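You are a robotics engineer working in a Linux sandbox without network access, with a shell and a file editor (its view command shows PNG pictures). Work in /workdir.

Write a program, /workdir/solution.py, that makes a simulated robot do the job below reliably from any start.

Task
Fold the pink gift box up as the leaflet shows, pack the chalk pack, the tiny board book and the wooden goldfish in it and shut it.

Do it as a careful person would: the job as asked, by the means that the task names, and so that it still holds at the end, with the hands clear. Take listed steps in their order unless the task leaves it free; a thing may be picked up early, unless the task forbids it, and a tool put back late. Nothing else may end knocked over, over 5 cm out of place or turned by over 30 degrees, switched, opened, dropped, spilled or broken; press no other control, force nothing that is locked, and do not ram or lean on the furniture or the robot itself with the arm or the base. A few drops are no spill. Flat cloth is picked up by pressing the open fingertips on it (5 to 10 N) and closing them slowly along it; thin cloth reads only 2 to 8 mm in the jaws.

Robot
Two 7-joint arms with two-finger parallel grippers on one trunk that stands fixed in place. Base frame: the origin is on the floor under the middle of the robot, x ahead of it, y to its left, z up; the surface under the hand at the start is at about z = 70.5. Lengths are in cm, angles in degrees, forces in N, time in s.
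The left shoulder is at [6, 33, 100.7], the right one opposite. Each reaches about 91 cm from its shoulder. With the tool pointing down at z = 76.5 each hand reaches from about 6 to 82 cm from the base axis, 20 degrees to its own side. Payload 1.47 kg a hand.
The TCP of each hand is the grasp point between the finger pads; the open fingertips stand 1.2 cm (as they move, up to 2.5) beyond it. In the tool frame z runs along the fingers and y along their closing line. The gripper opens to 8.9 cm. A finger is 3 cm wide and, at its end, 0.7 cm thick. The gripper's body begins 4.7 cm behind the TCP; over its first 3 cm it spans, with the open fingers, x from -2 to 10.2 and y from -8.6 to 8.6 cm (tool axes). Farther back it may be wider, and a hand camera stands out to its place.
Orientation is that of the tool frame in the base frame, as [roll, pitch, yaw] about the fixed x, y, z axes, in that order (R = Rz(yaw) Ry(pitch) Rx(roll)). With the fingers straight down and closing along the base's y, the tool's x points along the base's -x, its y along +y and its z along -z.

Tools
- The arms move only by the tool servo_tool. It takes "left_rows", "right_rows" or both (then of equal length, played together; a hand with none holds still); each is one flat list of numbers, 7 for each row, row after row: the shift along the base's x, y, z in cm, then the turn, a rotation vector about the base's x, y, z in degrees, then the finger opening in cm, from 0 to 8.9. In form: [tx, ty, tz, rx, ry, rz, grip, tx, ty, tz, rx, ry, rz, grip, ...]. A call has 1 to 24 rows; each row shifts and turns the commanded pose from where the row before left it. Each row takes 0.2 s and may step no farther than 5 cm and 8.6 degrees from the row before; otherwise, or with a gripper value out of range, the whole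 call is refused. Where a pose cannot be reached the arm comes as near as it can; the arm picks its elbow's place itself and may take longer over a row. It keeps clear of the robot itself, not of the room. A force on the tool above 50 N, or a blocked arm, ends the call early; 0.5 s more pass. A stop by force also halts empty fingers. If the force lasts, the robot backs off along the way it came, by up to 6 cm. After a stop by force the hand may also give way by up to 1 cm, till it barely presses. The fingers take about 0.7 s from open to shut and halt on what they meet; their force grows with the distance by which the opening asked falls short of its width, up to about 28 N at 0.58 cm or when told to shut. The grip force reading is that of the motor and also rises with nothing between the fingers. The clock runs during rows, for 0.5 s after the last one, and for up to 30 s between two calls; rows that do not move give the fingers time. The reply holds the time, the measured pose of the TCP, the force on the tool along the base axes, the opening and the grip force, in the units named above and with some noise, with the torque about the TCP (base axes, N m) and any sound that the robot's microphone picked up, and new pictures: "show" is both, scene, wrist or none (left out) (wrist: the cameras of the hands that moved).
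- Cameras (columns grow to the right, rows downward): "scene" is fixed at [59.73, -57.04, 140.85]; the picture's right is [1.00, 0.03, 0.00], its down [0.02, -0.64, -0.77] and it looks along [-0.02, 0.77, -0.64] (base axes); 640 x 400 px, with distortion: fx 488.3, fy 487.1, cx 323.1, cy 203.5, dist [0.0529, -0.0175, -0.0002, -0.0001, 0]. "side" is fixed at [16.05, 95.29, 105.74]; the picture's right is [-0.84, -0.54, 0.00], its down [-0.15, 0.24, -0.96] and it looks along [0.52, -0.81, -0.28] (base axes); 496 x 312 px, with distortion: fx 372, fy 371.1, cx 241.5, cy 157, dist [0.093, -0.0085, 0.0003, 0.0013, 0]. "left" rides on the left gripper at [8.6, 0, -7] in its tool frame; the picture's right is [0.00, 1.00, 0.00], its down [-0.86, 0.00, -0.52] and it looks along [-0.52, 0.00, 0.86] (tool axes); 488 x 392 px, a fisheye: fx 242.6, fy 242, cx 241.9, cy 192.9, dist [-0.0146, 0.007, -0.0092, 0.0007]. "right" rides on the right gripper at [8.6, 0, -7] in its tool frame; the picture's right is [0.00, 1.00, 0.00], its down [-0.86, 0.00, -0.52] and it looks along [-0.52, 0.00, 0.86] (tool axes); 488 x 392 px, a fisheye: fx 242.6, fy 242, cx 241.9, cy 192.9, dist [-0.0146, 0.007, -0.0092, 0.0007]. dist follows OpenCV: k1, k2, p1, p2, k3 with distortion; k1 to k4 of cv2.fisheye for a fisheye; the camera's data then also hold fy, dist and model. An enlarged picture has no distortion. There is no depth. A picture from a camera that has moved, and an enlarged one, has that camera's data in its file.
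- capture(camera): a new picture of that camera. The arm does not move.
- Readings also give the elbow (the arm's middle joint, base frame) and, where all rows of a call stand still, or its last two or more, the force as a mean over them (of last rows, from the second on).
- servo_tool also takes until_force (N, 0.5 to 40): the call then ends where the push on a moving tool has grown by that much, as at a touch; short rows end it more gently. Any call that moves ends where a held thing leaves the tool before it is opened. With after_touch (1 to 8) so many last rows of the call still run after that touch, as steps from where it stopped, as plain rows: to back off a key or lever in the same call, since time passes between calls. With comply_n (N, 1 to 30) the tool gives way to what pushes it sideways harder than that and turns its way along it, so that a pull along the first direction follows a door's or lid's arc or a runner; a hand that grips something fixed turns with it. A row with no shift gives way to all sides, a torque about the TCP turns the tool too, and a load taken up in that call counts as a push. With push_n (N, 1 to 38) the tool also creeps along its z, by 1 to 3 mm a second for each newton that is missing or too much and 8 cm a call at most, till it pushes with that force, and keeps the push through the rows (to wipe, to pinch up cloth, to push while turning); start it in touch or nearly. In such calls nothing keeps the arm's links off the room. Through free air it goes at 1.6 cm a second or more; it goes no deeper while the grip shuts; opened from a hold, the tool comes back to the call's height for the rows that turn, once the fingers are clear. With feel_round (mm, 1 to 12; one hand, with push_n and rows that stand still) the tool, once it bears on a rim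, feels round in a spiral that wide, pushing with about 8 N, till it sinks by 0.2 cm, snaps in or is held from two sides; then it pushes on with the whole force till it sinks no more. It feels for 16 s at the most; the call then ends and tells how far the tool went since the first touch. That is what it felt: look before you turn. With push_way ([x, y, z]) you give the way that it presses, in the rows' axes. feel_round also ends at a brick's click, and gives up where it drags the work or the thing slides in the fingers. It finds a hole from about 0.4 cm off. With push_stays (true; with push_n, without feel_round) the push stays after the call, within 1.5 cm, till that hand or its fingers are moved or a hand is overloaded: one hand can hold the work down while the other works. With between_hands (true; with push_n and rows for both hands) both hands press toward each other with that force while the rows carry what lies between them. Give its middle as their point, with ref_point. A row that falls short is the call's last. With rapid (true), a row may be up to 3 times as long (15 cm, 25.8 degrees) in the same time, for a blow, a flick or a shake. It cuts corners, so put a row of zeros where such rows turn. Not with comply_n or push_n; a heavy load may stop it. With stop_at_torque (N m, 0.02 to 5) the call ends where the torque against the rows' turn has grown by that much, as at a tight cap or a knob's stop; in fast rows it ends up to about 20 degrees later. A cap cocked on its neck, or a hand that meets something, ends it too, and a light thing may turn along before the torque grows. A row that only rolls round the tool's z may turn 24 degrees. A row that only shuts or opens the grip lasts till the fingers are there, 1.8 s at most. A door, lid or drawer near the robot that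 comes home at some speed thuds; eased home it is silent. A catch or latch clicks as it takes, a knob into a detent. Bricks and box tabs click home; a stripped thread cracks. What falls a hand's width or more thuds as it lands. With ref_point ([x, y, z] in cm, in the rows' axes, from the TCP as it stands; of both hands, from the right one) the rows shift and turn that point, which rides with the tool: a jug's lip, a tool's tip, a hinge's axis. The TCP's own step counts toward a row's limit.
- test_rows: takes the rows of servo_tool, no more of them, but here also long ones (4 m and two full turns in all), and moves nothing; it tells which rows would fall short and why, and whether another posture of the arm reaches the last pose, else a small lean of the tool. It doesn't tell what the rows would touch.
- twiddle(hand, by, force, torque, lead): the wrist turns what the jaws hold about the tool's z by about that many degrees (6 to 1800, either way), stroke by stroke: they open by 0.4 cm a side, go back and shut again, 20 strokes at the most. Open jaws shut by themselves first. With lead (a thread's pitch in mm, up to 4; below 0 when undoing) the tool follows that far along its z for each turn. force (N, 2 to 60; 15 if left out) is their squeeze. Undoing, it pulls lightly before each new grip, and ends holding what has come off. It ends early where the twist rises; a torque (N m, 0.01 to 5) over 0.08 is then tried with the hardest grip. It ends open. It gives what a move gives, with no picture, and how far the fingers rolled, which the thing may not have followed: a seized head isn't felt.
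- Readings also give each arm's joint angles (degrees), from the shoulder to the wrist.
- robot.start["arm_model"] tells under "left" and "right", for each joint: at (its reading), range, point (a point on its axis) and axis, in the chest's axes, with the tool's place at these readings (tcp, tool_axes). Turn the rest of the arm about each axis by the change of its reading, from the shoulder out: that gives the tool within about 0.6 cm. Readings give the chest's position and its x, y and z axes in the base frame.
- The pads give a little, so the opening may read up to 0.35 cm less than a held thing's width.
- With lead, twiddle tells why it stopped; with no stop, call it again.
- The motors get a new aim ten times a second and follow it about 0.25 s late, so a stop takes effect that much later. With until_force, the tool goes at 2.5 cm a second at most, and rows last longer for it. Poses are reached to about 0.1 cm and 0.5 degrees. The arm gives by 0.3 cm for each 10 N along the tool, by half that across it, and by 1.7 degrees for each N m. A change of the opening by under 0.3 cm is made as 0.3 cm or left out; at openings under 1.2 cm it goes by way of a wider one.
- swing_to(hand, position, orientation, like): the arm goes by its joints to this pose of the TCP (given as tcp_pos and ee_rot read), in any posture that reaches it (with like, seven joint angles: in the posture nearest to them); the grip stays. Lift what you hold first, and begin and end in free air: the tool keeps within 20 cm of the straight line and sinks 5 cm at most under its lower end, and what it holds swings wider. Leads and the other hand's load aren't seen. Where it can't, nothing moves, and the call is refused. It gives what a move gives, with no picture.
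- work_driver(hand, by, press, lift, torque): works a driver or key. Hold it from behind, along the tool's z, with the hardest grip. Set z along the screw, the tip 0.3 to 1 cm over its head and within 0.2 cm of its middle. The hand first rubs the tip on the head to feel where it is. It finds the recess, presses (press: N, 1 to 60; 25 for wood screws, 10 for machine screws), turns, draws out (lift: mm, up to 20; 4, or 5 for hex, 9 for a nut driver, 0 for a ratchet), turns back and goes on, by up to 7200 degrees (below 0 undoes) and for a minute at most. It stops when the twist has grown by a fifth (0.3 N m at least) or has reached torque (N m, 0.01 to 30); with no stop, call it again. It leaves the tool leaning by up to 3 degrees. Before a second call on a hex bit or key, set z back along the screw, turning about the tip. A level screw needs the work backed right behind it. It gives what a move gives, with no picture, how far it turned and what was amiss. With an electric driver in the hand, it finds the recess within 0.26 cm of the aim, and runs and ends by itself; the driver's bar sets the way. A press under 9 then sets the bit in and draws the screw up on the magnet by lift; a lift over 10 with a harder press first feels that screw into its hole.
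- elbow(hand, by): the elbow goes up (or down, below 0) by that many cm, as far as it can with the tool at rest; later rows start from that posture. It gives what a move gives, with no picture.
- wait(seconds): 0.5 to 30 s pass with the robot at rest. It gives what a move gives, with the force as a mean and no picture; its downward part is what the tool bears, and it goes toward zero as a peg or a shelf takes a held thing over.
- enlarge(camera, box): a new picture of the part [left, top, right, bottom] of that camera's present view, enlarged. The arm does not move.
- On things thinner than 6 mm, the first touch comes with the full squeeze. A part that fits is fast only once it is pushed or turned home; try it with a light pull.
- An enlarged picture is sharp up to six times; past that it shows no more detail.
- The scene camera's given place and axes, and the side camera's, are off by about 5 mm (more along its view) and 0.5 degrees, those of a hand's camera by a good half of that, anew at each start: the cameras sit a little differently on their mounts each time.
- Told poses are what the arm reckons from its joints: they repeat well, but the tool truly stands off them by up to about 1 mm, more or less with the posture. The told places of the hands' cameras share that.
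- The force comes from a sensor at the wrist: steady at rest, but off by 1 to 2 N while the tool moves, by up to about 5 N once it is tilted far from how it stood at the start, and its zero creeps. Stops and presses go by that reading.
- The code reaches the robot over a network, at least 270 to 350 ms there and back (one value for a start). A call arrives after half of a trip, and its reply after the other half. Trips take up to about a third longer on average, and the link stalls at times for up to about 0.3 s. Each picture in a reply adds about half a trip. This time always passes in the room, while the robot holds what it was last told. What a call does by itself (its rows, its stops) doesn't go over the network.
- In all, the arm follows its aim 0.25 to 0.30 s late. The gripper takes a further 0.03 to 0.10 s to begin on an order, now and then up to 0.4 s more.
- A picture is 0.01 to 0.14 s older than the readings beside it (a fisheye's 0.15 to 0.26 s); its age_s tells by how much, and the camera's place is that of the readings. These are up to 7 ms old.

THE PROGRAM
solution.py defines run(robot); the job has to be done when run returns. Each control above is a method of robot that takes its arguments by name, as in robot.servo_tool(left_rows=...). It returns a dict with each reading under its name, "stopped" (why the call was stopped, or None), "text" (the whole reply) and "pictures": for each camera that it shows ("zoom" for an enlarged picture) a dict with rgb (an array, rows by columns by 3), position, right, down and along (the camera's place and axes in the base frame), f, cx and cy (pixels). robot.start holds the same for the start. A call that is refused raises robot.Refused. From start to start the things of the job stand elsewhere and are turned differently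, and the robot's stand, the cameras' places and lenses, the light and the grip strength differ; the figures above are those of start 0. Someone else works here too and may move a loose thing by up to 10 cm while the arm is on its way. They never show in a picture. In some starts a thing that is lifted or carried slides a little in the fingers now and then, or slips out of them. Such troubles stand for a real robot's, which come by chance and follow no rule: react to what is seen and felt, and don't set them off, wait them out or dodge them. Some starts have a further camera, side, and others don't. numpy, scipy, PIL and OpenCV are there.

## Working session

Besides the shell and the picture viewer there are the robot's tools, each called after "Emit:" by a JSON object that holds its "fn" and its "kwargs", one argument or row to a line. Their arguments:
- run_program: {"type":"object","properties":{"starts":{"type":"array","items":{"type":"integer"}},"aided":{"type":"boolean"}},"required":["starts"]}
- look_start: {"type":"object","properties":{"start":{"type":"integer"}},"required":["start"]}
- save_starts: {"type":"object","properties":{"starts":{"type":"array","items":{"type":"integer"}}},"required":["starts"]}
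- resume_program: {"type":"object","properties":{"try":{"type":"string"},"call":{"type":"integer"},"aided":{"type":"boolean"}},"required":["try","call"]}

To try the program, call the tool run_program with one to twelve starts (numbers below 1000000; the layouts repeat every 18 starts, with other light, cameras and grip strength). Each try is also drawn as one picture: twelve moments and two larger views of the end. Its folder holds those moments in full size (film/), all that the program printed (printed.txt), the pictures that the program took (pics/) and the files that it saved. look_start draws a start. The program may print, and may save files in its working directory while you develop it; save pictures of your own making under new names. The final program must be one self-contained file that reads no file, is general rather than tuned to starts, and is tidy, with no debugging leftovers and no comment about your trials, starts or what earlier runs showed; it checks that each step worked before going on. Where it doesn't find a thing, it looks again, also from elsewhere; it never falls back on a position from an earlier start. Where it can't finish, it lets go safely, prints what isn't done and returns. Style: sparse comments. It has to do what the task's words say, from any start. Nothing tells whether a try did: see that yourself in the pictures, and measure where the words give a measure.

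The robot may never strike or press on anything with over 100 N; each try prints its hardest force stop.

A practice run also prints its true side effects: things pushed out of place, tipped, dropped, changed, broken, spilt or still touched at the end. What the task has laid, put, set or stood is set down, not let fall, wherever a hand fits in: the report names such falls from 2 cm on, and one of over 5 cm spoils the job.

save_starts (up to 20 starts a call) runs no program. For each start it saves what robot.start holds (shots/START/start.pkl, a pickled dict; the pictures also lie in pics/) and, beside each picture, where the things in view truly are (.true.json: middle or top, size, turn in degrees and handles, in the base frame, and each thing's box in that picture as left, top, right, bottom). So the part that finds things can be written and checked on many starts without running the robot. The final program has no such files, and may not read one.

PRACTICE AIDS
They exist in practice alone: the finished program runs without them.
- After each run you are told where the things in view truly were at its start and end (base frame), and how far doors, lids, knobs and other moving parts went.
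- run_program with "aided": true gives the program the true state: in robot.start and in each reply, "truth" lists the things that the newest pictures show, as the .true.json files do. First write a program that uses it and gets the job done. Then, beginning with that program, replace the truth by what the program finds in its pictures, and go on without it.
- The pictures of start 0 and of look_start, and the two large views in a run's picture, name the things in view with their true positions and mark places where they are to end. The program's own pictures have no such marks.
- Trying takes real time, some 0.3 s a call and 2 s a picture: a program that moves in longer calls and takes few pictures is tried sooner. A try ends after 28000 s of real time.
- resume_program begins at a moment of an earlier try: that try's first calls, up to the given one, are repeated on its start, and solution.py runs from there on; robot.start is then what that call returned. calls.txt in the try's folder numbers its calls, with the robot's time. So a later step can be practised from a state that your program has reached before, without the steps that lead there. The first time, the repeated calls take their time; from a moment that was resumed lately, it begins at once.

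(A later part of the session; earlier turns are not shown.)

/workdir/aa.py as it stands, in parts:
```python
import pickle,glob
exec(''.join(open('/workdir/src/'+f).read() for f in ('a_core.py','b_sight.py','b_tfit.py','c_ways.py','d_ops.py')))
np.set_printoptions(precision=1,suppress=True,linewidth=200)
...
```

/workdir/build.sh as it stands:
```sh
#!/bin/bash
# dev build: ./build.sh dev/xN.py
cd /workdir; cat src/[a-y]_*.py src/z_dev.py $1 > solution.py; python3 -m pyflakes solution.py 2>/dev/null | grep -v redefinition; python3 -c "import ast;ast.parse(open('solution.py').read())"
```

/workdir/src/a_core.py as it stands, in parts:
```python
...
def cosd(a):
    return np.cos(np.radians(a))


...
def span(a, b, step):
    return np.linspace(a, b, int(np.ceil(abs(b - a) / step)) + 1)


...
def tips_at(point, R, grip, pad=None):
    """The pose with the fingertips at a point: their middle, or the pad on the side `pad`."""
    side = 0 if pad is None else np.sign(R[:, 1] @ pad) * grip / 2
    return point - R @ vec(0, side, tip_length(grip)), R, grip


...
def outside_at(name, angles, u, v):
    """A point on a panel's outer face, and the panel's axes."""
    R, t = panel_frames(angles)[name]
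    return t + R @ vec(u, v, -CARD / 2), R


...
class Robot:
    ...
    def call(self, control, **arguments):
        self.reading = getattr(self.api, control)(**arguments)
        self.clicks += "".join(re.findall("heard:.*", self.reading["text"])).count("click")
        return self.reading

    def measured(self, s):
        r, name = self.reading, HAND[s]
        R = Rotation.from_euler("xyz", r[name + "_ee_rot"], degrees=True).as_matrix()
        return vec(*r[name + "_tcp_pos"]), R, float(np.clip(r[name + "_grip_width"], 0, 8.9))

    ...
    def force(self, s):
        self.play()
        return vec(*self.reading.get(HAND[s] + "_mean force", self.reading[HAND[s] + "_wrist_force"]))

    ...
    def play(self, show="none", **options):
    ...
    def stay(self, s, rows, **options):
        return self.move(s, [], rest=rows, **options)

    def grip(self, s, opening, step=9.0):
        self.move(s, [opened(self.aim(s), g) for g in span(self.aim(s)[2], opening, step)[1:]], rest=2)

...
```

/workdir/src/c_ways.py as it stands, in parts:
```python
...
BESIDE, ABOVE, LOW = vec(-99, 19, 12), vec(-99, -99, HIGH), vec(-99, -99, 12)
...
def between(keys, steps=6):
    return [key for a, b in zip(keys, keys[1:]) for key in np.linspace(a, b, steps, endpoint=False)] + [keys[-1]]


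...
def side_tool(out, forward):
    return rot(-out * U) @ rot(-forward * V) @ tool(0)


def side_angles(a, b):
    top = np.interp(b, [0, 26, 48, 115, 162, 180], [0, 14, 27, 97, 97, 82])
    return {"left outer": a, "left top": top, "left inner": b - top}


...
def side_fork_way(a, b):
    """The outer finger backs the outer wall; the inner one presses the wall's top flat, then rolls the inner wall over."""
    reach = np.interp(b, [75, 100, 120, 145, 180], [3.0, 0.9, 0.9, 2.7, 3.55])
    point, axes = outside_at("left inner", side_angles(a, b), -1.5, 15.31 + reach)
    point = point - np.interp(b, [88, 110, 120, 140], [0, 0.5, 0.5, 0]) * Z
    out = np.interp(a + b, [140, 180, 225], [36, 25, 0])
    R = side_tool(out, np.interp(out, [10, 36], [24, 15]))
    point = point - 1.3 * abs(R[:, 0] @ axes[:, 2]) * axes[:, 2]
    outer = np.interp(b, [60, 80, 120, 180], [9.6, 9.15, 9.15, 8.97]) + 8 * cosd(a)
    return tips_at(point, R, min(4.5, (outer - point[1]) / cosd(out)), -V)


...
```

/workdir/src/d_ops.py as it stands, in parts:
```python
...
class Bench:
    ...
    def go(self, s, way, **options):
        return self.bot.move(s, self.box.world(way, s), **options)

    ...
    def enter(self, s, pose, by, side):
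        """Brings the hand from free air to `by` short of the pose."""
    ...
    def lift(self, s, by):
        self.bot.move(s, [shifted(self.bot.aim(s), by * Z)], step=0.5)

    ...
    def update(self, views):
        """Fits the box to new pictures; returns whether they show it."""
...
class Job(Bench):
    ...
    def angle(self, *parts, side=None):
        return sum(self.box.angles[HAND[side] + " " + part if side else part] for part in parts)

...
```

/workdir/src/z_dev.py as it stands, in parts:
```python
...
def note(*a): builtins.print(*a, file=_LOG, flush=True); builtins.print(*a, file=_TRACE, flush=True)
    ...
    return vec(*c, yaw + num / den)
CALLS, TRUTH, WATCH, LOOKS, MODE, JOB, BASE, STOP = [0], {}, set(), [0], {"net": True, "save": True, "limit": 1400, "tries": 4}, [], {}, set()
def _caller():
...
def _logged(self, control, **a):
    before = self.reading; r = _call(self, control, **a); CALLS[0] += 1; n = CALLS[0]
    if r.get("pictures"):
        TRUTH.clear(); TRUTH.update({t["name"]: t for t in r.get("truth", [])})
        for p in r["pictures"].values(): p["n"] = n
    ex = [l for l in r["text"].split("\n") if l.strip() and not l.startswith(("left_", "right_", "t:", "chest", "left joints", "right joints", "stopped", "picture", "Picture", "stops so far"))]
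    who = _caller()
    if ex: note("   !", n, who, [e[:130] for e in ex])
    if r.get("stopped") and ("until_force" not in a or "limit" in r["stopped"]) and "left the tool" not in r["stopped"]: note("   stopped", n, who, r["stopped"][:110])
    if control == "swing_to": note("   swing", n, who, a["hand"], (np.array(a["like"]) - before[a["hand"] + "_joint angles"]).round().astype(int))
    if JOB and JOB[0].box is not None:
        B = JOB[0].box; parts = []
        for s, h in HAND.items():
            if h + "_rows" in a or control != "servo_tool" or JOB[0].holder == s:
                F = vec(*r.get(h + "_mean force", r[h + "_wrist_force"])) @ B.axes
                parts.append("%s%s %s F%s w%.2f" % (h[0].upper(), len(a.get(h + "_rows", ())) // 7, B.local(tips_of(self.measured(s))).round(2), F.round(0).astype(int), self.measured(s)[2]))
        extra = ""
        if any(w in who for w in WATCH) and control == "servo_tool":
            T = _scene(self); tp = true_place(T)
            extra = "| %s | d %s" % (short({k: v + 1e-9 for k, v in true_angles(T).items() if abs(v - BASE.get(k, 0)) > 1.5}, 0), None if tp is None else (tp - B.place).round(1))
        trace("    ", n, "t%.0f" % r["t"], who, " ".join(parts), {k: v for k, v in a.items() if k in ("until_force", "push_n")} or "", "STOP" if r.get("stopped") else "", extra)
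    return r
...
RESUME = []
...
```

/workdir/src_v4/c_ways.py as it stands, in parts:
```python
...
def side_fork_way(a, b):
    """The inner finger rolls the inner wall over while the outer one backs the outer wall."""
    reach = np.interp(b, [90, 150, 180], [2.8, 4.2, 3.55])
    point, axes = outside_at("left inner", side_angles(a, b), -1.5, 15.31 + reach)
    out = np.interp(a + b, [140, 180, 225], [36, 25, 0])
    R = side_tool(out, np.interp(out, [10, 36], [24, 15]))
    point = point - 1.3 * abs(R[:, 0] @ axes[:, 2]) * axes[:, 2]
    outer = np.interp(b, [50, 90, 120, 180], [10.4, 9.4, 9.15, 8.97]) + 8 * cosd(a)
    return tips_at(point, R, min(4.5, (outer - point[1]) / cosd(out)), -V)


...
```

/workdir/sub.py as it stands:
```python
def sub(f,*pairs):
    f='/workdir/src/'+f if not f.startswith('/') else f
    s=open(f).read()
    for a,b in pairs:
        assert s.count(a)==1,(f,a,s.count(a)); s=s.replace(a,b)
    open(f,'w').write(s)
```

```bash
cd /workdir; cat > t3.py <<'E'
from sub import sub
sub('c_ways.py',
('''    """The outer finger backs the outer wall; the inner one presses the wall's top flat, then rolls the inner wall over."""
    reach = np.interp(b, [75, 100, 120, 145, 180], [3.0, 0.9, 0.9, 2.7, 3.55])
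    point, axes = outside_at("left inner", side_angles(a, b), -1.5, 15.31 + reach)
    point = point - np.interp(b, [88, 110, 120, 140], [0, 0.5, 0.5, 0]) * Z
''','''    """The outer finger backs the outer wall; the inner one rolls the inner wall over and lifts its tabs over the floor."""
    reach = np.interp(b, [90, 150, 180], [2.8, 4.2, 3.3])
    point, axes = outside_at("left inner", side_angles(a, b), -1.5, 15.31 + reach)
'''),
("np.interp(b, [60, 80, 120, 180], [9.6, 9.15, 9.15, 8.97])","np.interp(b, [50, 90, 120, 180], [10.4, 9.4, 9.15, 8.97])"))
sub('z_dev.py',
('''self.measured(s)[2]))
''','''self.measured(s)[2]) + (" q%s" % np.round(r[h + "_joint angles"]).astype(int).tolist()).replace(", ", ",") * (h + "_rows" in a and MODE["q"]))
'''),('"tries": 4}','"tries": 4, "q": True}'))
E
python3 t3.py; cat > dev/x20.py <<'E'
WATCH.update(["lock_side"]); MODE["q"]=False
RESUME += ["063_start10", 143, "lock the left wall"]
def lock_side(self, s, force):
    bot=self.bot
    a, b = self.angle("outer", side=s), self.angle("top", "inner", side=s) + 3
    keys = [(a - 25, min(b, 60)), (a, min(b, 60)), (90, 75)]
    self.enter(s, side_fork_way(*keys[0]), 5, BESIDE)
    self.go(s, [side_fork_way(*key) for key in between(keys)], step=0.8)
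    self.go(s, [side_fork_way(90, x) for x in span(75, 150, 4.5)], step=0.45); bot.play()
    for x in (160,170,180):
        self.go(s, [side_fork_way(90, y) for y in (x-5,x)], step=0.45); bot.play()
    bot.grip(s, 0.0); bot.stay(s, 3); bot.play()
    for i in range(5):
        self.lift(s,-0.35); bot.play()
    self.lift(s,0.7); bot.play()
    bot.grip(s, 3.0); bot.play()
    raise SystemExit
Job.lock_side=lock_side
E
./build.sh dev/x20.py
```

```text
(no output)
```

Emit:
{"fn": "resume_program", "kwargs": {
  "try": "063_start10",
  "call": 143,
  "aided": true
}}

```text
start 10: the program ran to its end; ended at 478 s after 28 calls; force stops 0; side effects: gift box front is still touched; picture: runs/064_start10/film.png
truly, at the start (base frame, cm): pink gift box middle [61.6, 17.0, 70.6], turned -72.0 degrees; chalk pack middle [59.1, -30.6, 71.9], turned 88.0 degrees; pink gift box inside top [62.0, 17.2, 70.8], turned -72.0 degrees; tiny board book middle [63.0, -19.6, 71.9], turned 105.0 degrees; wooden goldfish middle [68.0, -30.5, 71.9], turned 101.0 degrees; pink gift box front wall middle [53.8, 14.5, 70.6], turned to 0.0 degrees (shut 90.0, open 0.0); pink gift box left front ear middle [50.5, 24.8, 70.6], turned to -0.0 degrees (shut 90.0, open 0.0); pink gift box right front ear middle [57.2, 4.2, 70.6], turned to -0.0 degrees (shut 90.0, open 0.0); wooden play tray middle [63.3, -24.1, 71.2], turned 93.0 degrees; pink gift box left outer wall middle [58.0, 28.2, 70.6], turned to -0.0 degrees (shut 90.0, open 0.0); pink gift box left wall top middle [57.0, 31.3, 70.6], turned to 0.0 degrees (shut 90.0, open 0.0); pink gift box left inner wall middle [56.0, 34.3, 70.6], turned to 0.0 degrees (shut 90.0, open 0.0); pink gift box right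 outer wall middle [65.3, 5.9, 70.6], turned to -0.0 degrees (shut 90.0, open 0.0); pink gift box right wall top middle [66.3, 2.8, 70.6], turned to 0.0 degrees (shut 90.0, open 0.0); pink gift box back wall middle [69.5, 19.6, 70.6], turned to -0.0 degrees (shut 90.0, open 0.0); pink gift box left back ear middle [66.0, 29.9, 70.6], turned to 0.0 degrees (shut 90.0, open 0.0)
truly, at the end (base frame, cm): pink gift box middle [53.9, 17.7, 70.7], turned -84.0 degrees; chalk pack middle [59.1, -30.6, 71.9], turned 88.0 degrees; pink gift box inside top [54.3, 17.8, 70.8], turned -84.0 degrees; tiny board book middle [63.0, -19.6, 71.9], turned 105.0 degrees; wooden goldfish middle [68.0, -30.5, 71.9], turned 101.0 degrees; pink gift box left front ear middle [50.1, 25.9, 73.4], turned to 89.5 degrees (shut 90.0, open 0.0); pink gift box left inner wall middle [53.1, 25.8, 73.8], turned to 104.1 degrees (shut 90.0, open 0.0); pink gift box left wall top middle [53.1, 26.2, 76.5], turned to 75.0 degrees (shut 90.0, open 0.0); pink gift box left outer wall middle [53.1, 26.5, 73.6], turned to 89.7 degrees (shut 90.0, open 0.0); pink gift box right front ear middle [51.7, 8.8, 73.4], turned to 86.3 degrees (shut 90.0, open 0.0); pink gift box front wall middle [48.5, 17.2, 73.5], turned to 89.6 degrees (shut 90.0, open 0.0); pink gift box left back ear middle [56.4, 26.5, 73.7], turned to 89.5 degrees (shut 90.0, open 0.0); pink gift box right back ear middle [58.1, 9.4, 73.7], turned to 85.4 degrees (shut 90.0, open 0.0); pink gift box right outer wall middle [55.1, 6.0, 70.7], turned to 0.8 degrees (shut 90.0, open 0.0); pink gift box left lid wing middle [59.4, 28.1, 81.7], turned to 0.1 degrees (shut 90.0, open 0.0); pink gift box back wall middle [59.6, 18.3, 73.5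], turned to 83.7 degrees (shut 90.0, open 0.0)
truly, parts that move: pink gift box front wall turns from 90 (shut) to 0 (open) degrees: 0 at the start, 0 to 138.7 on the way, 89.6 at the end; pink gift box left front ear turns from 90 (shut) to 0 (open) degrees: -0 at the start, -8 to 144.5 on the way, 89.5 at the end; pink gift box right front ear turns from 90 (shut) to 0 (open) degrees: -0 at the start, -8 to 92 on the way, 86.3 at the end; pink gift box left outer wall turns from 90 (shut) to 0 (open) degrees: -0 at the start, -0 to 90.4 on the way, 89.7 at the end; pink gift box left wall top turns from 90 (shut) to 0 (open) degrees: 0 at the start, 0 to 89.8 on the way, 75 at the end; pink gift box left inner wall turns from 90 (shut) to 0 (open) degrees: 0 at the start, 0 to 109.2 on the way, 104.1 at the end; pink gift box right outer wall turns from 90 (shut) to 0 (open) degrees: -0 at the start, -0 to 3.7 on the way, 0.8 at the end; pink gift box right wall top turns from 90 (shut) to 0 (open) degrees: 0 at the start, 0 to 0.5 on the way, 0.4 at the end
```

```bash
cd /workdir; d=$(ls -d runs/* | tail -1); cut -c1-230 $d/trace.txt
```

```text
# lock the left wall 0 n 143 t 440.8
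     144 t447 lock_side:1799 L24 [-1.87 17.49  5.76] F[0 0 0] w2.64 R0 [-5.37 -3.86  2.99] F[-1 -2  9] w0.29   | lbe=84 lfe=86 li=11 lt=36 rbe=85 rfe=86 | d [ 0.  -0.2  0.5]
     146 t453 lock_side:1799 L24 [-1.54  7.4   5.88] F[1 1 2] w4.44 R0 [-5.36 -3.85  2.97] F[-2 -1  9] w0.29   | lbe=90 li=20 lo=90 lt=67 rbe=85 rfe=86 | d [ 0.  -0.2  0.5]
     148 t458 lock_side:1799 L14 [-1.54  7.28  2.37] F[ 1 -2  0] w3.28 R0 [-5.38 -3.82  2.95] F[-1 -1  9] w0.29   | lbe=89 li=66 lo=90 lt=86 rbe=85 rfe=86 | d [ 0.  -0.2  0.5]
     150 t459 lock_side:1801 L2 [-1.52  7.62  2.34] F[ 0 -2  1] w2.49 R0 [-5.38 -3.82  2.95] F[-2 -1  9] w0.29   | lbe=89 li=71 lo=89 lt=90 rbe=85 rfe=86 | d [ 0.  -0.2  0.4]
     152 t461 lock_side:1801 L2 [-1.5   8.02  2.39] F[ 0 -2  0] w1.80 R0 [-5.34 -3.76  2.93] F[-1  0  8] w0.29   | lbe=89 li=90 lo=89 lt=79 rbe=85 rfe=86 | d [ 0.  -0.1  0.2]
     154 t463 lock_side:1801 L2 [-1.57  8.42  2.62] F[ 0  0 -4] w0.96 R0 [-5.36 -3.74  2.96] F[-1 -1  9] w0.29   | lbe=90 li=109 lo=90 lt=71 rbe=85 rfe=86 | d [ 0.  -0.1  0.2]
     156 t465 lock_side:1802 L6 [-1.48  8.39  2.65] F[ 0  0 -5] w0.93 R0 [-5.33 -3.73  2.96] F[-1 -1  9] w0.29   | lbe=90 li=109 lo=90 lt=71 rbe=85 rfe=86 | d [ 0.1 -0.1  0.2]
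     158 t467 lock_side:1804 L1 [-1.48  8.4   2.51] F[-1  0  6] w0.93 R0 [-5.33 -3.72  2.92] F[0 1 9] w0.29   | lbe=90 li=109 lo=90 lt=71 rbe=85 rfe=86 | d [ 0.1 -0.1  0.2]
     160 t468 lock_side:1804 L1 [-1.45  8.42  2.44] F[-1  0 14] w0.93 R0 [-5.32 -3.72  2.92] F[1 2 8] w0.29   | lbe=90 li=109 lo=90 lt=71 rbe=85 rfe=86 | d [ 0.1 -0.1  0.2]
     162 t470 lock_side:1804 L1 [-1.38  8.43  2.39] F[-3  0 18] w0.93 R0 [-5.33 -3.73  2.91] F[1 2 8] w0.29   | lbe=90 li=109 lo=90 lt=71 rbe=85 rfe=86 | d [ 0.1 -0.1  0.2]
     164 t472 lock_side:1804 L1 [-1.38  8.42  2.37] F[-6  1 22] w0.93 R0 [-5.33 -3.73  2.91] F[0 0 9] w0.29   | lbe=90 li=108 lo=90 lt=72 rbe=85 rfe=86 | d [ 0.1 -0.1  0.2]
     166 t473 lock_side:1804 L1 [-1.37  8.42  2.36] F[-9  2 29] w0.93 R0 [-5.33 -3.73  2.9 ] F[1 1 8] w0.29   | lbe=90 li=107 lo=90 lt=73 rbe=85 rfe=86 | d [ 0.1 -0.1  0.2]
     168 t475 lock_side:1805 L2 [-1.36  8.42  2.31] F[-6  1 11] w0.93 R0 [-5.32 -3.73  2.9 ] F[0 1 9] w0.29   | lbe=90 li=106 lo=90 lt=75 rbe=85 rfe=86 | d [ 0.1 -0.1  0.2]
     170 t477 lock_side:1806 L3 [-1.39  8.43  2.32] F[ 1 -1  0] w3.04 R0 [-5.34 -3.73  2.89] F[0 0 9] w0.32   | lbe=90 li=104 lo=90 lt=75 rbe=85 rfe=86 | d [ 0.  -0.1  0.6]
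exit
END n 171 t 477.3
```

```bash
cd /workdir; cat > dev/x20.py <<'E'
WATCH.update(["lock_side"]); MODE["q"]=False
RESUME += ["063_start10", 143, "lock the left wall"]
def lock_side(self, s, force):
    bot=self.bot
    a, b = self.angle("outer", side=s), self.angle("top", "inner", side=s) + 3
    keys = [(a - 25, min(b, 60)), (a, min(b, 60)), (90, 75)]
    self.enter(s, side_fork_way(*keys[0]), 5, BESIDE)
    self.go(s, [side_fork_way(*key) for key in between(keys)], step=0.8)
    self.go(s, [side_fork_way(90, x) for x in span(75, 180, 4.5)], step=0.45, rest=1); bot.play()
    note(side_fork_way(90,180)[2], bot.reading["left_gripper_force"])
    for i in range(4):
        self.lift(s,-0.3); bot.play(); note(bot.reading["left_gripper_force"])
    bot.grip(s, 0.0); bot.stay(s, 3); bot.play(); note(bot.reading["left_gripper_force"])
    self.lift(s,-0.4); bot.play()
    bot.grip(s, 3.0); bot.play()
    raise SystemExit
Job.lock_side=lock_side
E
./build.sh dev/x20.py
```

```text
(no output)
```

Emit:
{"fn": "resume_program", "kwargs": {
  "try": "063_start10",
  "call": 143,
  "aided": true
}}

```text
start 10: the program ran to its end; ended at 475 s after 22 calls; force stops 0; side effects: gift box front is still touched; picture: runs/065_start10/film.png
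truly, at the start (base frame, cm): pink gift box middle [61.6, 17.0, 70.6], turned -72.0 degrees; chalk pack middle [59.1, -30.6, 71.9], turned 88.0 degrees; pink gift box inside top [62.0, 17.2, 70.8], turned -72.0 degrees; tiny board book middle [63.0, -19.6, 71.9], turned 105.0 degrees; wooden goldfish middle [68.0, -30.5, 71.9], turned 101.0 degrees; pink gift box front wall middle [53.8, 14.5, 70.6], turned to 0.0 degrees (shut 90.0, open 0.0); pink gift box left front ear middle [50.5, 24.8, 70.6], turned to -0.0 degrees (shut 90.0, open 0.0); pink gift box right front ear middle [57.2, 4.2, 70.6], turned to -0.0 degrees (shut 90.0, open 0.0); wooden play tray middle [63.3, -24.1, 71.2], turned 93.0 degrees; pink gift box left outer wall middle [58.0, 28.2, 70.6], turned to -0.0 degrees (shut 90.0, open 0.0); pink gift box left wall top middle [57.0, 31.3, 70.6], turned to 0.0 degrees (shut 90.0, open 0.0); pink gift box left inner wall middle [56.0, 34.3, 70.6], turned to 0.0 degrees (shut 90.0, open 0.0); pink gift box right outer wall middle [65.3, 5.9, 70.6], turned to -0.0 degrees (shut 90.0, open 0.0); pink gift box right wall top middle [66.3, 2.8, 70.6], turned to 0.0 degrees (shut 90.0, open 0.0); pink gift box back wall middle [69.5, 19.6, 70.6], turned to -0.0 degrees (shut 90.0, open 0.0); pink gift box left back ear middle [66.0, 29.9, 70.6], turned to 0.0 degrees (shut 90.0, open 0.0)
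truly, at the end (base frame, cm): pink gift box middle [53.9, 17.7, 70.7], turned -85.0 degrees; chalk pack middle [59.1, -30.6, 71.9], turned 88.0 degrees; pink gift box inside top [54.3, 17.8, 70.8], turned -85.0 degrees; tiny board book middle [63.0, -19.6, 71.9], turned 105.0 degrees; wooden goldfish middle [68.0, -30.5, 71.9], turned 101.0 degrees; pink gift box left front ear middle [50.1, 25.9, 73.4], turned to 89.5 degrees (shut 90.0, open 0.0); pink gift box left inner wall middle [53.1, 25.8, 73.8], turned to 104.2 degrees (shut 90.0, open 0.0); pink gift box left outer wall middle [53.0, 26.5, 73.6], turned to 89.7 degrees (shut 90.0, open 0.0); pink gift box left wall top middle [53.1, 26.2, 76.5], turned to 74.9 degrees (shut 90.0, open 0.0); pink gift box right front ear middle [51.7, 8.8, 73.4], turned to 86.3 degrees (shut 90.0, open 0.0); pink gift box front wall middle [48.5, 17.2, 73.5], turned to 89.8 degrees (shut 90.0, open 0.0); pink gift box left back ear middle [56.4, 26.5, 73.7], turned to 89.5 degrees (shut 90.0, open 0.0); pink gift box right back ear middle [58.1, 9.4, 73.7], turned to 85.4 degrees (shut 90.0, open 0.0); pink gift box right outer wall middle [55.0, 6.0, 70.7], turned to 0.9 degrees (shut 90.0, open 0.0); pink gift box left lid wing middle [59.5, 28.1, 81.7], turned to 0.1 degrees (shut 90.0, open 0.0); pink gift box back wall middle [59.6, 18.3, 73.5], turned to 83.3 degrees (shut 90.0, open 0.0)
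truly, parts that move: pink gift box front wall turns from 90 (shut) to 0 (open) degrees: 0 at the start, 0 to 91.3 on the way, 89.8 at the end; pink gift box left front ear turns from 90 (shut) to 0 (open) degrees: -0 at the start, -0 to 90 on the way, 89.5 at the end; pink gift box right front ear turns from 90 (shut) to 0 (open) degrees: -0 at the start, -0 to 86.3 on the way, 86.3 at the end; pink gift box left outer wall turns from 90 (shut) to 0 (open) degrees: -0 at the start, -0 to 90.4 on the way, 89.7 at the end; pink gift box left wall top turns from 90 (shut) to 0 (open) degrees: 0 at the start, 0 to 74.9 on the way, 74.9 at the end; pink gift box left inner wall turns from 90 (shut) to 0 (open) degrees: 0 at the start, 0 to 109.5 on the way, 104.2 at the end; pink gift box right outer wall turns from 90 (shut) to 0 (open) degrees: -0 at the start, -0 to 0.9 on the way, 0.9 at the end; pink gift box right wall top turns from 90 (shut) to 0 (open) degrees: 0 at the start, 0 to 0.4 on the way, 0.4 at the end
```

```bash
cd /workdir; d=$(ls -d runs/* | tail -1); cut -c1-230 $d/trace.txt
```

```text
# lock the left wall 0 n 143 t 440.8
     144 t447 lock_side:1799 L24 [-1.87 17.49  5.76] F[0 0 0] w2.64 R0 [-5.37 -3.86  2.99] F[-1 -2  9] w0.29   | lbe=84 lfe=86 li=11 lt=36 rbe=85 rfe=86 | d [ 0.  -0.2  0.5]
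     146 t453 lock_side:1799 L24 [-1.54  7.4   5.88] F[1 1 2] w4.44 R0 [-5.36 -3.85  2.97] F[-2 -1  9] w0.29   | lbe=90 li=20 lo=90 lt=67 rbe=85 rfe=86 | d [ 0.  -0.2  0.5]
     148 t458 lock_side:1799 L22 [-1.49  8.39  2.6 ] F[ 0  0 -3] w0.93 R0 [-5.35 -3.74  2.95] F[-1  0  8] w0.29   | lbe=90 li=110 lo=90 lt=71 rbe=85 rfe=86 | d [ 0.  -0.1  0.2]
0.9335769253694366 8.7
     150 t460 lock_side:1802 L1 [-1.45  8.39  2.57] F[ 0 -1  3] w0.93 R0 [-5.34 -3.74  2.95] F[0 1 8] w0.29   | lbe=90 li=109 lo=90 lt=71 rbe=85 rfe=86 | d [ 0.1 -0.1 -0. ]
9.0
     152 t462 lock_side:1802 L1 [-1.4   8.4   2.45] F[-1  0  6] w0.96 R0 [-5.34 -3.74  2.95] F[-1  0 10] w0.29   | lbe=90 li=109 lo=90 lt=71 rbe=85 rfe=86 | d [ 0.1 -0.1 -0. ]
9.4
     154 t463 lock_side:1802 L1 [-1.39  8.41  2.42] F[-3  1 11] w0.96 R0 [-5.35 -3.74  2.95] F[ 0  0 10] w0.29   | lbe=90 li=108 lo=90 lt=73 rbe=85 rfe=86 | d [ 0.1 -0.1  0.2]
8.7
     156 t465 lock_side:1802 L1 [-1.42  8.38  1.53] F[1 0 0] w0.96 R0 [-5.35 -3.74  2.94] F[0 0 8] w0.29  STOP | lbe=90 li=105 lo=90 lt=75 rbe=85 rfe=86 | d [ 0.  -0.1  0.4]
     158 t467 lock_side:1802 L1 [-1.46  8.4   1.54] F[ 1 -2  0] w0.96 R0 [-5.37 -3.74  2.94] F[0 1 9] w0.29   | lbe=90 li=105 lo=90 lt=75 rbe=85 rfe=86 | d [ 0.  -0.1  0.4]
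0.7
     160 t470 lock_side:1803 L6 [-1.47  8.43  1.53] F[ 0 -3  0] w0.93 R0 [-5.37 -3.72  2.93] F[0 1 8] w0.29   | lbe=90 li=105 lo=90 lt=75 rbe=85 rfe=86 | d [ 0.  -0.1  0.2]
28.4
     162 t471 lock_side:1804 L1 [-1.45  8.45  1.51] F[-2 -2 12] w0.93 R0 [-5.37 -3.7   2.93] F[0 1 8] w0.29   | lbe=90 li=105 lo=90 lt=75 rbe=85 rfe=86 | d [ 0.  -0.1  0.2]
     164 t474 lock_side:1805 L3 [-1.49  8.46  1.53] F[0 0 0] w3.04 R0 [-5.38 -3.69  2.92] F[-1  0  8] w0.29   | lbe=90 li=104 lo=90 lt=75 rbe=85 rfe=86 | d [ 0.  -0.1  0.3]
exit
END n 165 t 474.0
```

```bash
cd /workdir; cat > dev/x20.py <<'E'
WATCH.update(["lock_side"]); MODE["q"]=False
RESUME += ["063_start10", 143, "lock the left wall"]
def side_fork_way(a, b):
    reach = np.interp(b, [90, 150, 180], [2.8, 3.9, 3.1])
    point, axes = outside_at("left inner", side_angles(a, b), 1.5, 15.31 + reach)
    R = side_tool(np.interp(a + b, [140, 180, 225], [36, 25, 0]), 40)
    point = point - 1.3 * abs(R[:, 0] @ axes[:, 2]) * axes[:, 2]
    outer = np.interp(b, [50, 90, 120, 180], [10.4, 9.4, 9.15, 8.97]) + 8 * cosd(a)
    return tips_at(point, R, min(4.5, (outer - point[1]) / abs(R[1, 1])), -V)
def lock_side(self, s, force):
    bot=self.bot
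    a, b = self.angle("outer", side=s), self.angle("top", "inner", side=s) + 3
    keys = [(a - 25, min(b, 60)), (a, min(b, 60)), (90, 75)]
    self.enter(s, side_fork_way(*keys[0]), 5, BESIDE)
    self.go(s, [side_fork_way(*key) for key in between(keys)], step=0.8); bot.play()
    self.go(s, [side_fork_way(90, x) for x in span(75, 150, 4.5)], step=0.45); bot.play()
    self.go(s, [side_fork_way(90, x) for x in span(150, 180, 4.5)], step=0.45, rest=1); bot.play()
    note(side_fork_way(90,180)[2], bot.reading["left_gripper_force"])
    for i in range(7):
        self.lift(s,-0.3); bot.play(); note(bot.reading["left_gripper_force"])
        if bot.force(s)[2]>24: break
    bot.call("capture", camera="side") if "side" in bot.api.start["pictures"] else None
    self.lift(s,0.5); bot.grip(s, 3.0); bot.play()
    raise SystemExit
Job.lock_side=lock_side
E
./build.sh dev/x20.py
```

```text
(no output)
```

Emit:
{"fn": "resume_program", "kwargs": {
  "try": "063_start10",
  "call": 143,
  "aided": true
}}

```text
start 10: the program ran to its end; ended at 477 s after 26 calls; force stops 0; side effects: gift box front is still touched; gift box left roll is still touched; picture: runs/066_start10/film.png
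truly, at the start (base frame, cm): pink gift box middle [61.6, 17.0, 70.6], turned -72.0 degrees; chalk pack middle [59.1, -30.6, 71.9], turned 88.0 degrees; pink gift box inside top [62.0, 17.2, 70.8], turned -72.0 degrees; tiny board book middle [63.0, -19.6, 71.9], turned 105.0 degrees; wooden goldfish middle [68.0, -30.5, 71.9], turned 101.0 degrees; pink gift box front wall middle [53.8, 14.5, 70.6], turned to 0.0 degrees (shut 90.0, open 0.0); pink gift box left front ear middle [50.5, 24.8, 70.6], turned to -0.0 degrees (shut 90.0, open 0.0); pink gift box right front ear middle [57.2, 4.2, 70.6], turned to -0.0 degrees (shut 90.0, open 0.0); wooden play tray middle [63.3, -24.1, 71.2], turned 93.0 degrees; pink gift box left outer wall middle [58.0, 28.2, 70.6], turned to -0.0 degrees (shut 90.0, open 0.0); pink gift box left wall top middle [57.0, 31.3, 70.6], turned to 0.0 degrees (shut 90.0, open 0.0); pink gift box left inner wall middle [56.0, 34.3, 70.6], turned to 0.0 degrees (shut 90.0, open 0.0); pink gift box right outer wall middle [65.3, 5.9, 70.6], turned to -0.0 degrees (shut 90.0, open 0.0); pink gift box right wall top middle [66.3, 2.8, 70.6], turned to 0.0 degrees (shut 90.0, open 0.0); pink gift box back wall middle [69.5, 19.6, 70.6], turned to -0.0 degrees (shut 90.0, open 0.0); pink gift box left back ear middle [66.0, 29.9, 70.6], turned to 0.0 degrees (shut 90.0, open 0.0)
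truly, at the end (base frame, cm): pink gift box middle [53.9, 17.7, 70.6], turned -84.0 degrees; chalk pack middle [59.1, -30.6, 71.9], turned 88.0 degrees; pink gift box inside top [54.3, 17.8, 70.8], turned -84.0 degrees; tiny board book middle [63.0, -19.6, 71.9], turned 105.0 degrees; wooden goldfish middle [68.0, -30.5, 71.9], turned 101.0 degrees; pink gift box left inner wall middle [53.1, 25.9, 73.6], turned to 93.8 degrees (shut 90.0, open 0.0); pink gift box left outer wall middle [53.0, 26.5, 73.6], turned to 89.6 degrees (shut 90.0, open 0.0); pink gift box left wall top middle [53.1, 26.2, 76.5], turned to 86.4 degrees (shut 90.0, open 0.0); pink gift box left front ear middle [50.0, 25.9, 73.4], turned to 89.5 degrees (shut 90.0, open 0.0); pink gift box left back ear middle [56.2, 26.5, 73.5], turned to 89.5 degrees (shut 90.0, open 0.0); pink gift box right front ear middle [51.7, 8.8, 73.4], turned to 86.3 degrees (shut 90.0, open 0.0); pink gift box front wall middle [48.5, 17.2, 73.5], turned to 89.7 degrees (shut 90.0, open 0.0); pink gift box left lid wing middle [58.6, 28.0, 81.8], turned to 0.1 degrees (shut 90.0, open 0.0); pink gift box right back ear middle [57.9, 9.4, 73.5], turned to 85.4 degrees (shut 90.0, open 0.0); pink gift box right outer wall middle [55.0, 6.0, 70.7], turned to 0.8 degrees (shut 90.0, open 0.0); pink gift box back wall middle [59.4, 18.2, 73.6], turned to 88.0 degrees (shut 90.0, open 0.0)
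truly, parts that move: pink gift box front wall turns from 90 (shut) to 0 (open) degrees: 0 at the start, 0 to 90.4 on the way, 89.7 at the end; pink gift box left front ear turns from 90 (shut) to 0 (open) degrees: -0 at the start, -0 to 89.8 on the way, 89.5 at the end; pink gift box right front ear turns from 90 (shut) to 0 (open) degrees: -0 at the start, -0 to 86.3 on the way, 86.3 at the end; pink gift box left outer wall turns from 90 (shut) to 0 (open) degrees: -0 at the start, -0 to 90.3 on the way, 89.6 at the end; pink gift box left wall top turns from 90 (shut) to 0 (open) degrees: 0 at the start, 0 to 86.4 on the way, 86.4 at the end; pink gift box left inner wall turns from 90 (shut) to 0 (open) degrees: 0 at the start, 0 to 108.3 on the way, 93.8 at the end; pink gift box right outer wall turns from 90 (shut) to 0 (open) degrees: -0 at the start, -0 to 0.9 on the way, 0.8 at the end; pink gift box right wall top turns from 90 (shut) to 0 (open) degrees: 0 at the start, 0 to 0.4 on the way, 0.4 at the end
```

```bash
cd /workdir; d=$(ls -d runs/* | tail -1); cut -c1-230 $d/trace.txt
```

```text
# lock the left wall 0 n 143 t 440.8
     144 t447 lock_side:1805 L24 [ 1.14 17.14  5.12] F[ 1 -1  0] w2.44 R0 [-5.37 -3.86  3.  ] F[-2 -2 10] w0.29   | lbe=84 lfe=86 li=11 lt=36 rbe=85 rfe=86 | d [ 0.  -0.2  0.4]
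     146 t453 lock_side:1805 L19 [1.55 7.79 6.86] F[1 0 1] w4.32 R0 [-5.36 -3.85  2.97] F[-2 -2  9] w0.29   | lbe=90 li=17 lo=90 lt=58 rbe=85 rfe=86 | d [ 0.  -0.2  0.4]
     148 t458 lock_side:1806 L18 [1.62 7.39 2.78] F[ 1 -1  2] w3.25 R0 [-5.38 -3.82  2.95] F[-1 -1  9] w0.29   | lbe=90 li=67 lo=90 lt=85 rbe=85 rfe=86 | d [ 0.  -0.2  0.5]
     150 t461 lock_side:1807 L9 [1.6  8.44 2.91] F[ 0 -3 -2] w0.96 R0 [-5.33 -3.74  2.94] F[1 1 8] w0.32  STOP | lbe=90 li=108 lo=90 lt=72 rbe=85 rfe=86 | d [ 0.  -0.1  0.5]
     152 t463 lock_side:1807 L1 [1.53 8.46 2.88] F[ 1 -1 -1] w0.96 R0 [-5.36 -3.75  2.93] F[0 0 8] w0.32   | lbe=90 li=106 lo=90 lt=75 rbe=85 rfe=86 | d [ 0.  -0.1  0.9]
0.9335769253694366 2.4
     154 t465 lock_side:1810 L1 [1.54 8.46 2.77] F[ 3 -1  2] w0.96 R0 [-5.34 -3.74  2.93] F[-1  1  8] w0.29   | lbe=90 li=105 lo=90 lt=76 rbe=85 rfe=86 | d [ 0.  -0.1  0.7]
2.1
     156 t466 lock_side:1810 L1 [1.42 8.46 2.45] F[ 1 -1  2] w0.96 R0 [-5.34 -3.73  2.93] F[-1  1  9] w0.29   | lbe=90 li=103 lo=90 lt=77 rbe=85 rfe=86 | d [ 0.  -0.1  0.7]
2.2
     158 t468 lock_side:1810 L1 [1.49 8.45 2.19] F[0 0 3] w0.96 R0 [-5.34 -3.73  2.93] F[-1  0  8] w0.32   | lbe=90 li=103 lo=90 lt=78 rbe=85 rfe=86 | d [ 0.  -0.1  0.7]
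2.2
     160 t469 lock_side:1810 L1 [1.49 8.46 1.9 ] F[ 1 -1  4] w0.96 R0 [-5.34 -3.73  2.93] F[-1  1  8] w0.32   | lbe=90 li=102 lo=90 lt=78 rbe=85 rfe=86 | d [ 0.  -0.1  0.7]
2.9
   ! 162 lock_side:1810 ['heard: click, click']
     162 t471 lock_side:1810 L1 [1.46 8.47 1.8 ] F[-1 -1  9] w0.96 R0 [-5.34 -3.73  2.93] F[0 1 8] w0.32   | back=88 lbe=90 li=100 lo=90 lt=80 rbe=85 rfe=86 | d [ 0.  -0.1  0.7]
1.9
     164 t472 lock_side:1810 L1 [1.44 8.46 1.74] F[-1 -1 15] w0.96 R0 [-5.34 -3.73  2.92] F[ 0  0 10] w0.29   | back=88 lbe=90 li=100 lo=90 lt=80 rbe=85 rfe=86 | d [ 0.  -0.1  0.7]
1.7
     166 t474 lock_side:1810 L1 [1.41 8.44 1.66] F[-2 -1 22] w0.96 R0 [-5.34 -3.73  2.92] F[0 1 8] w0.32   | back=88 lbe=90 li=94 lo=90 lt=86 rbe=85 rfe=86 | d [ 0.  -0.1  0.7]
1.7
     168 t476 lock_side:1813 L4 [1.41 8.48 1.7 ] F[-2  0 10] w3.04 R0 [-5.34 -3.73  2.92] F[0 0 9] w0.29   | back=88 lbe=90 li=94 lo=90 lt=86 rbe=85 rfe=86 | d [ 0.  -0.1  0.7]
exit
END n 169 t 476.1
```

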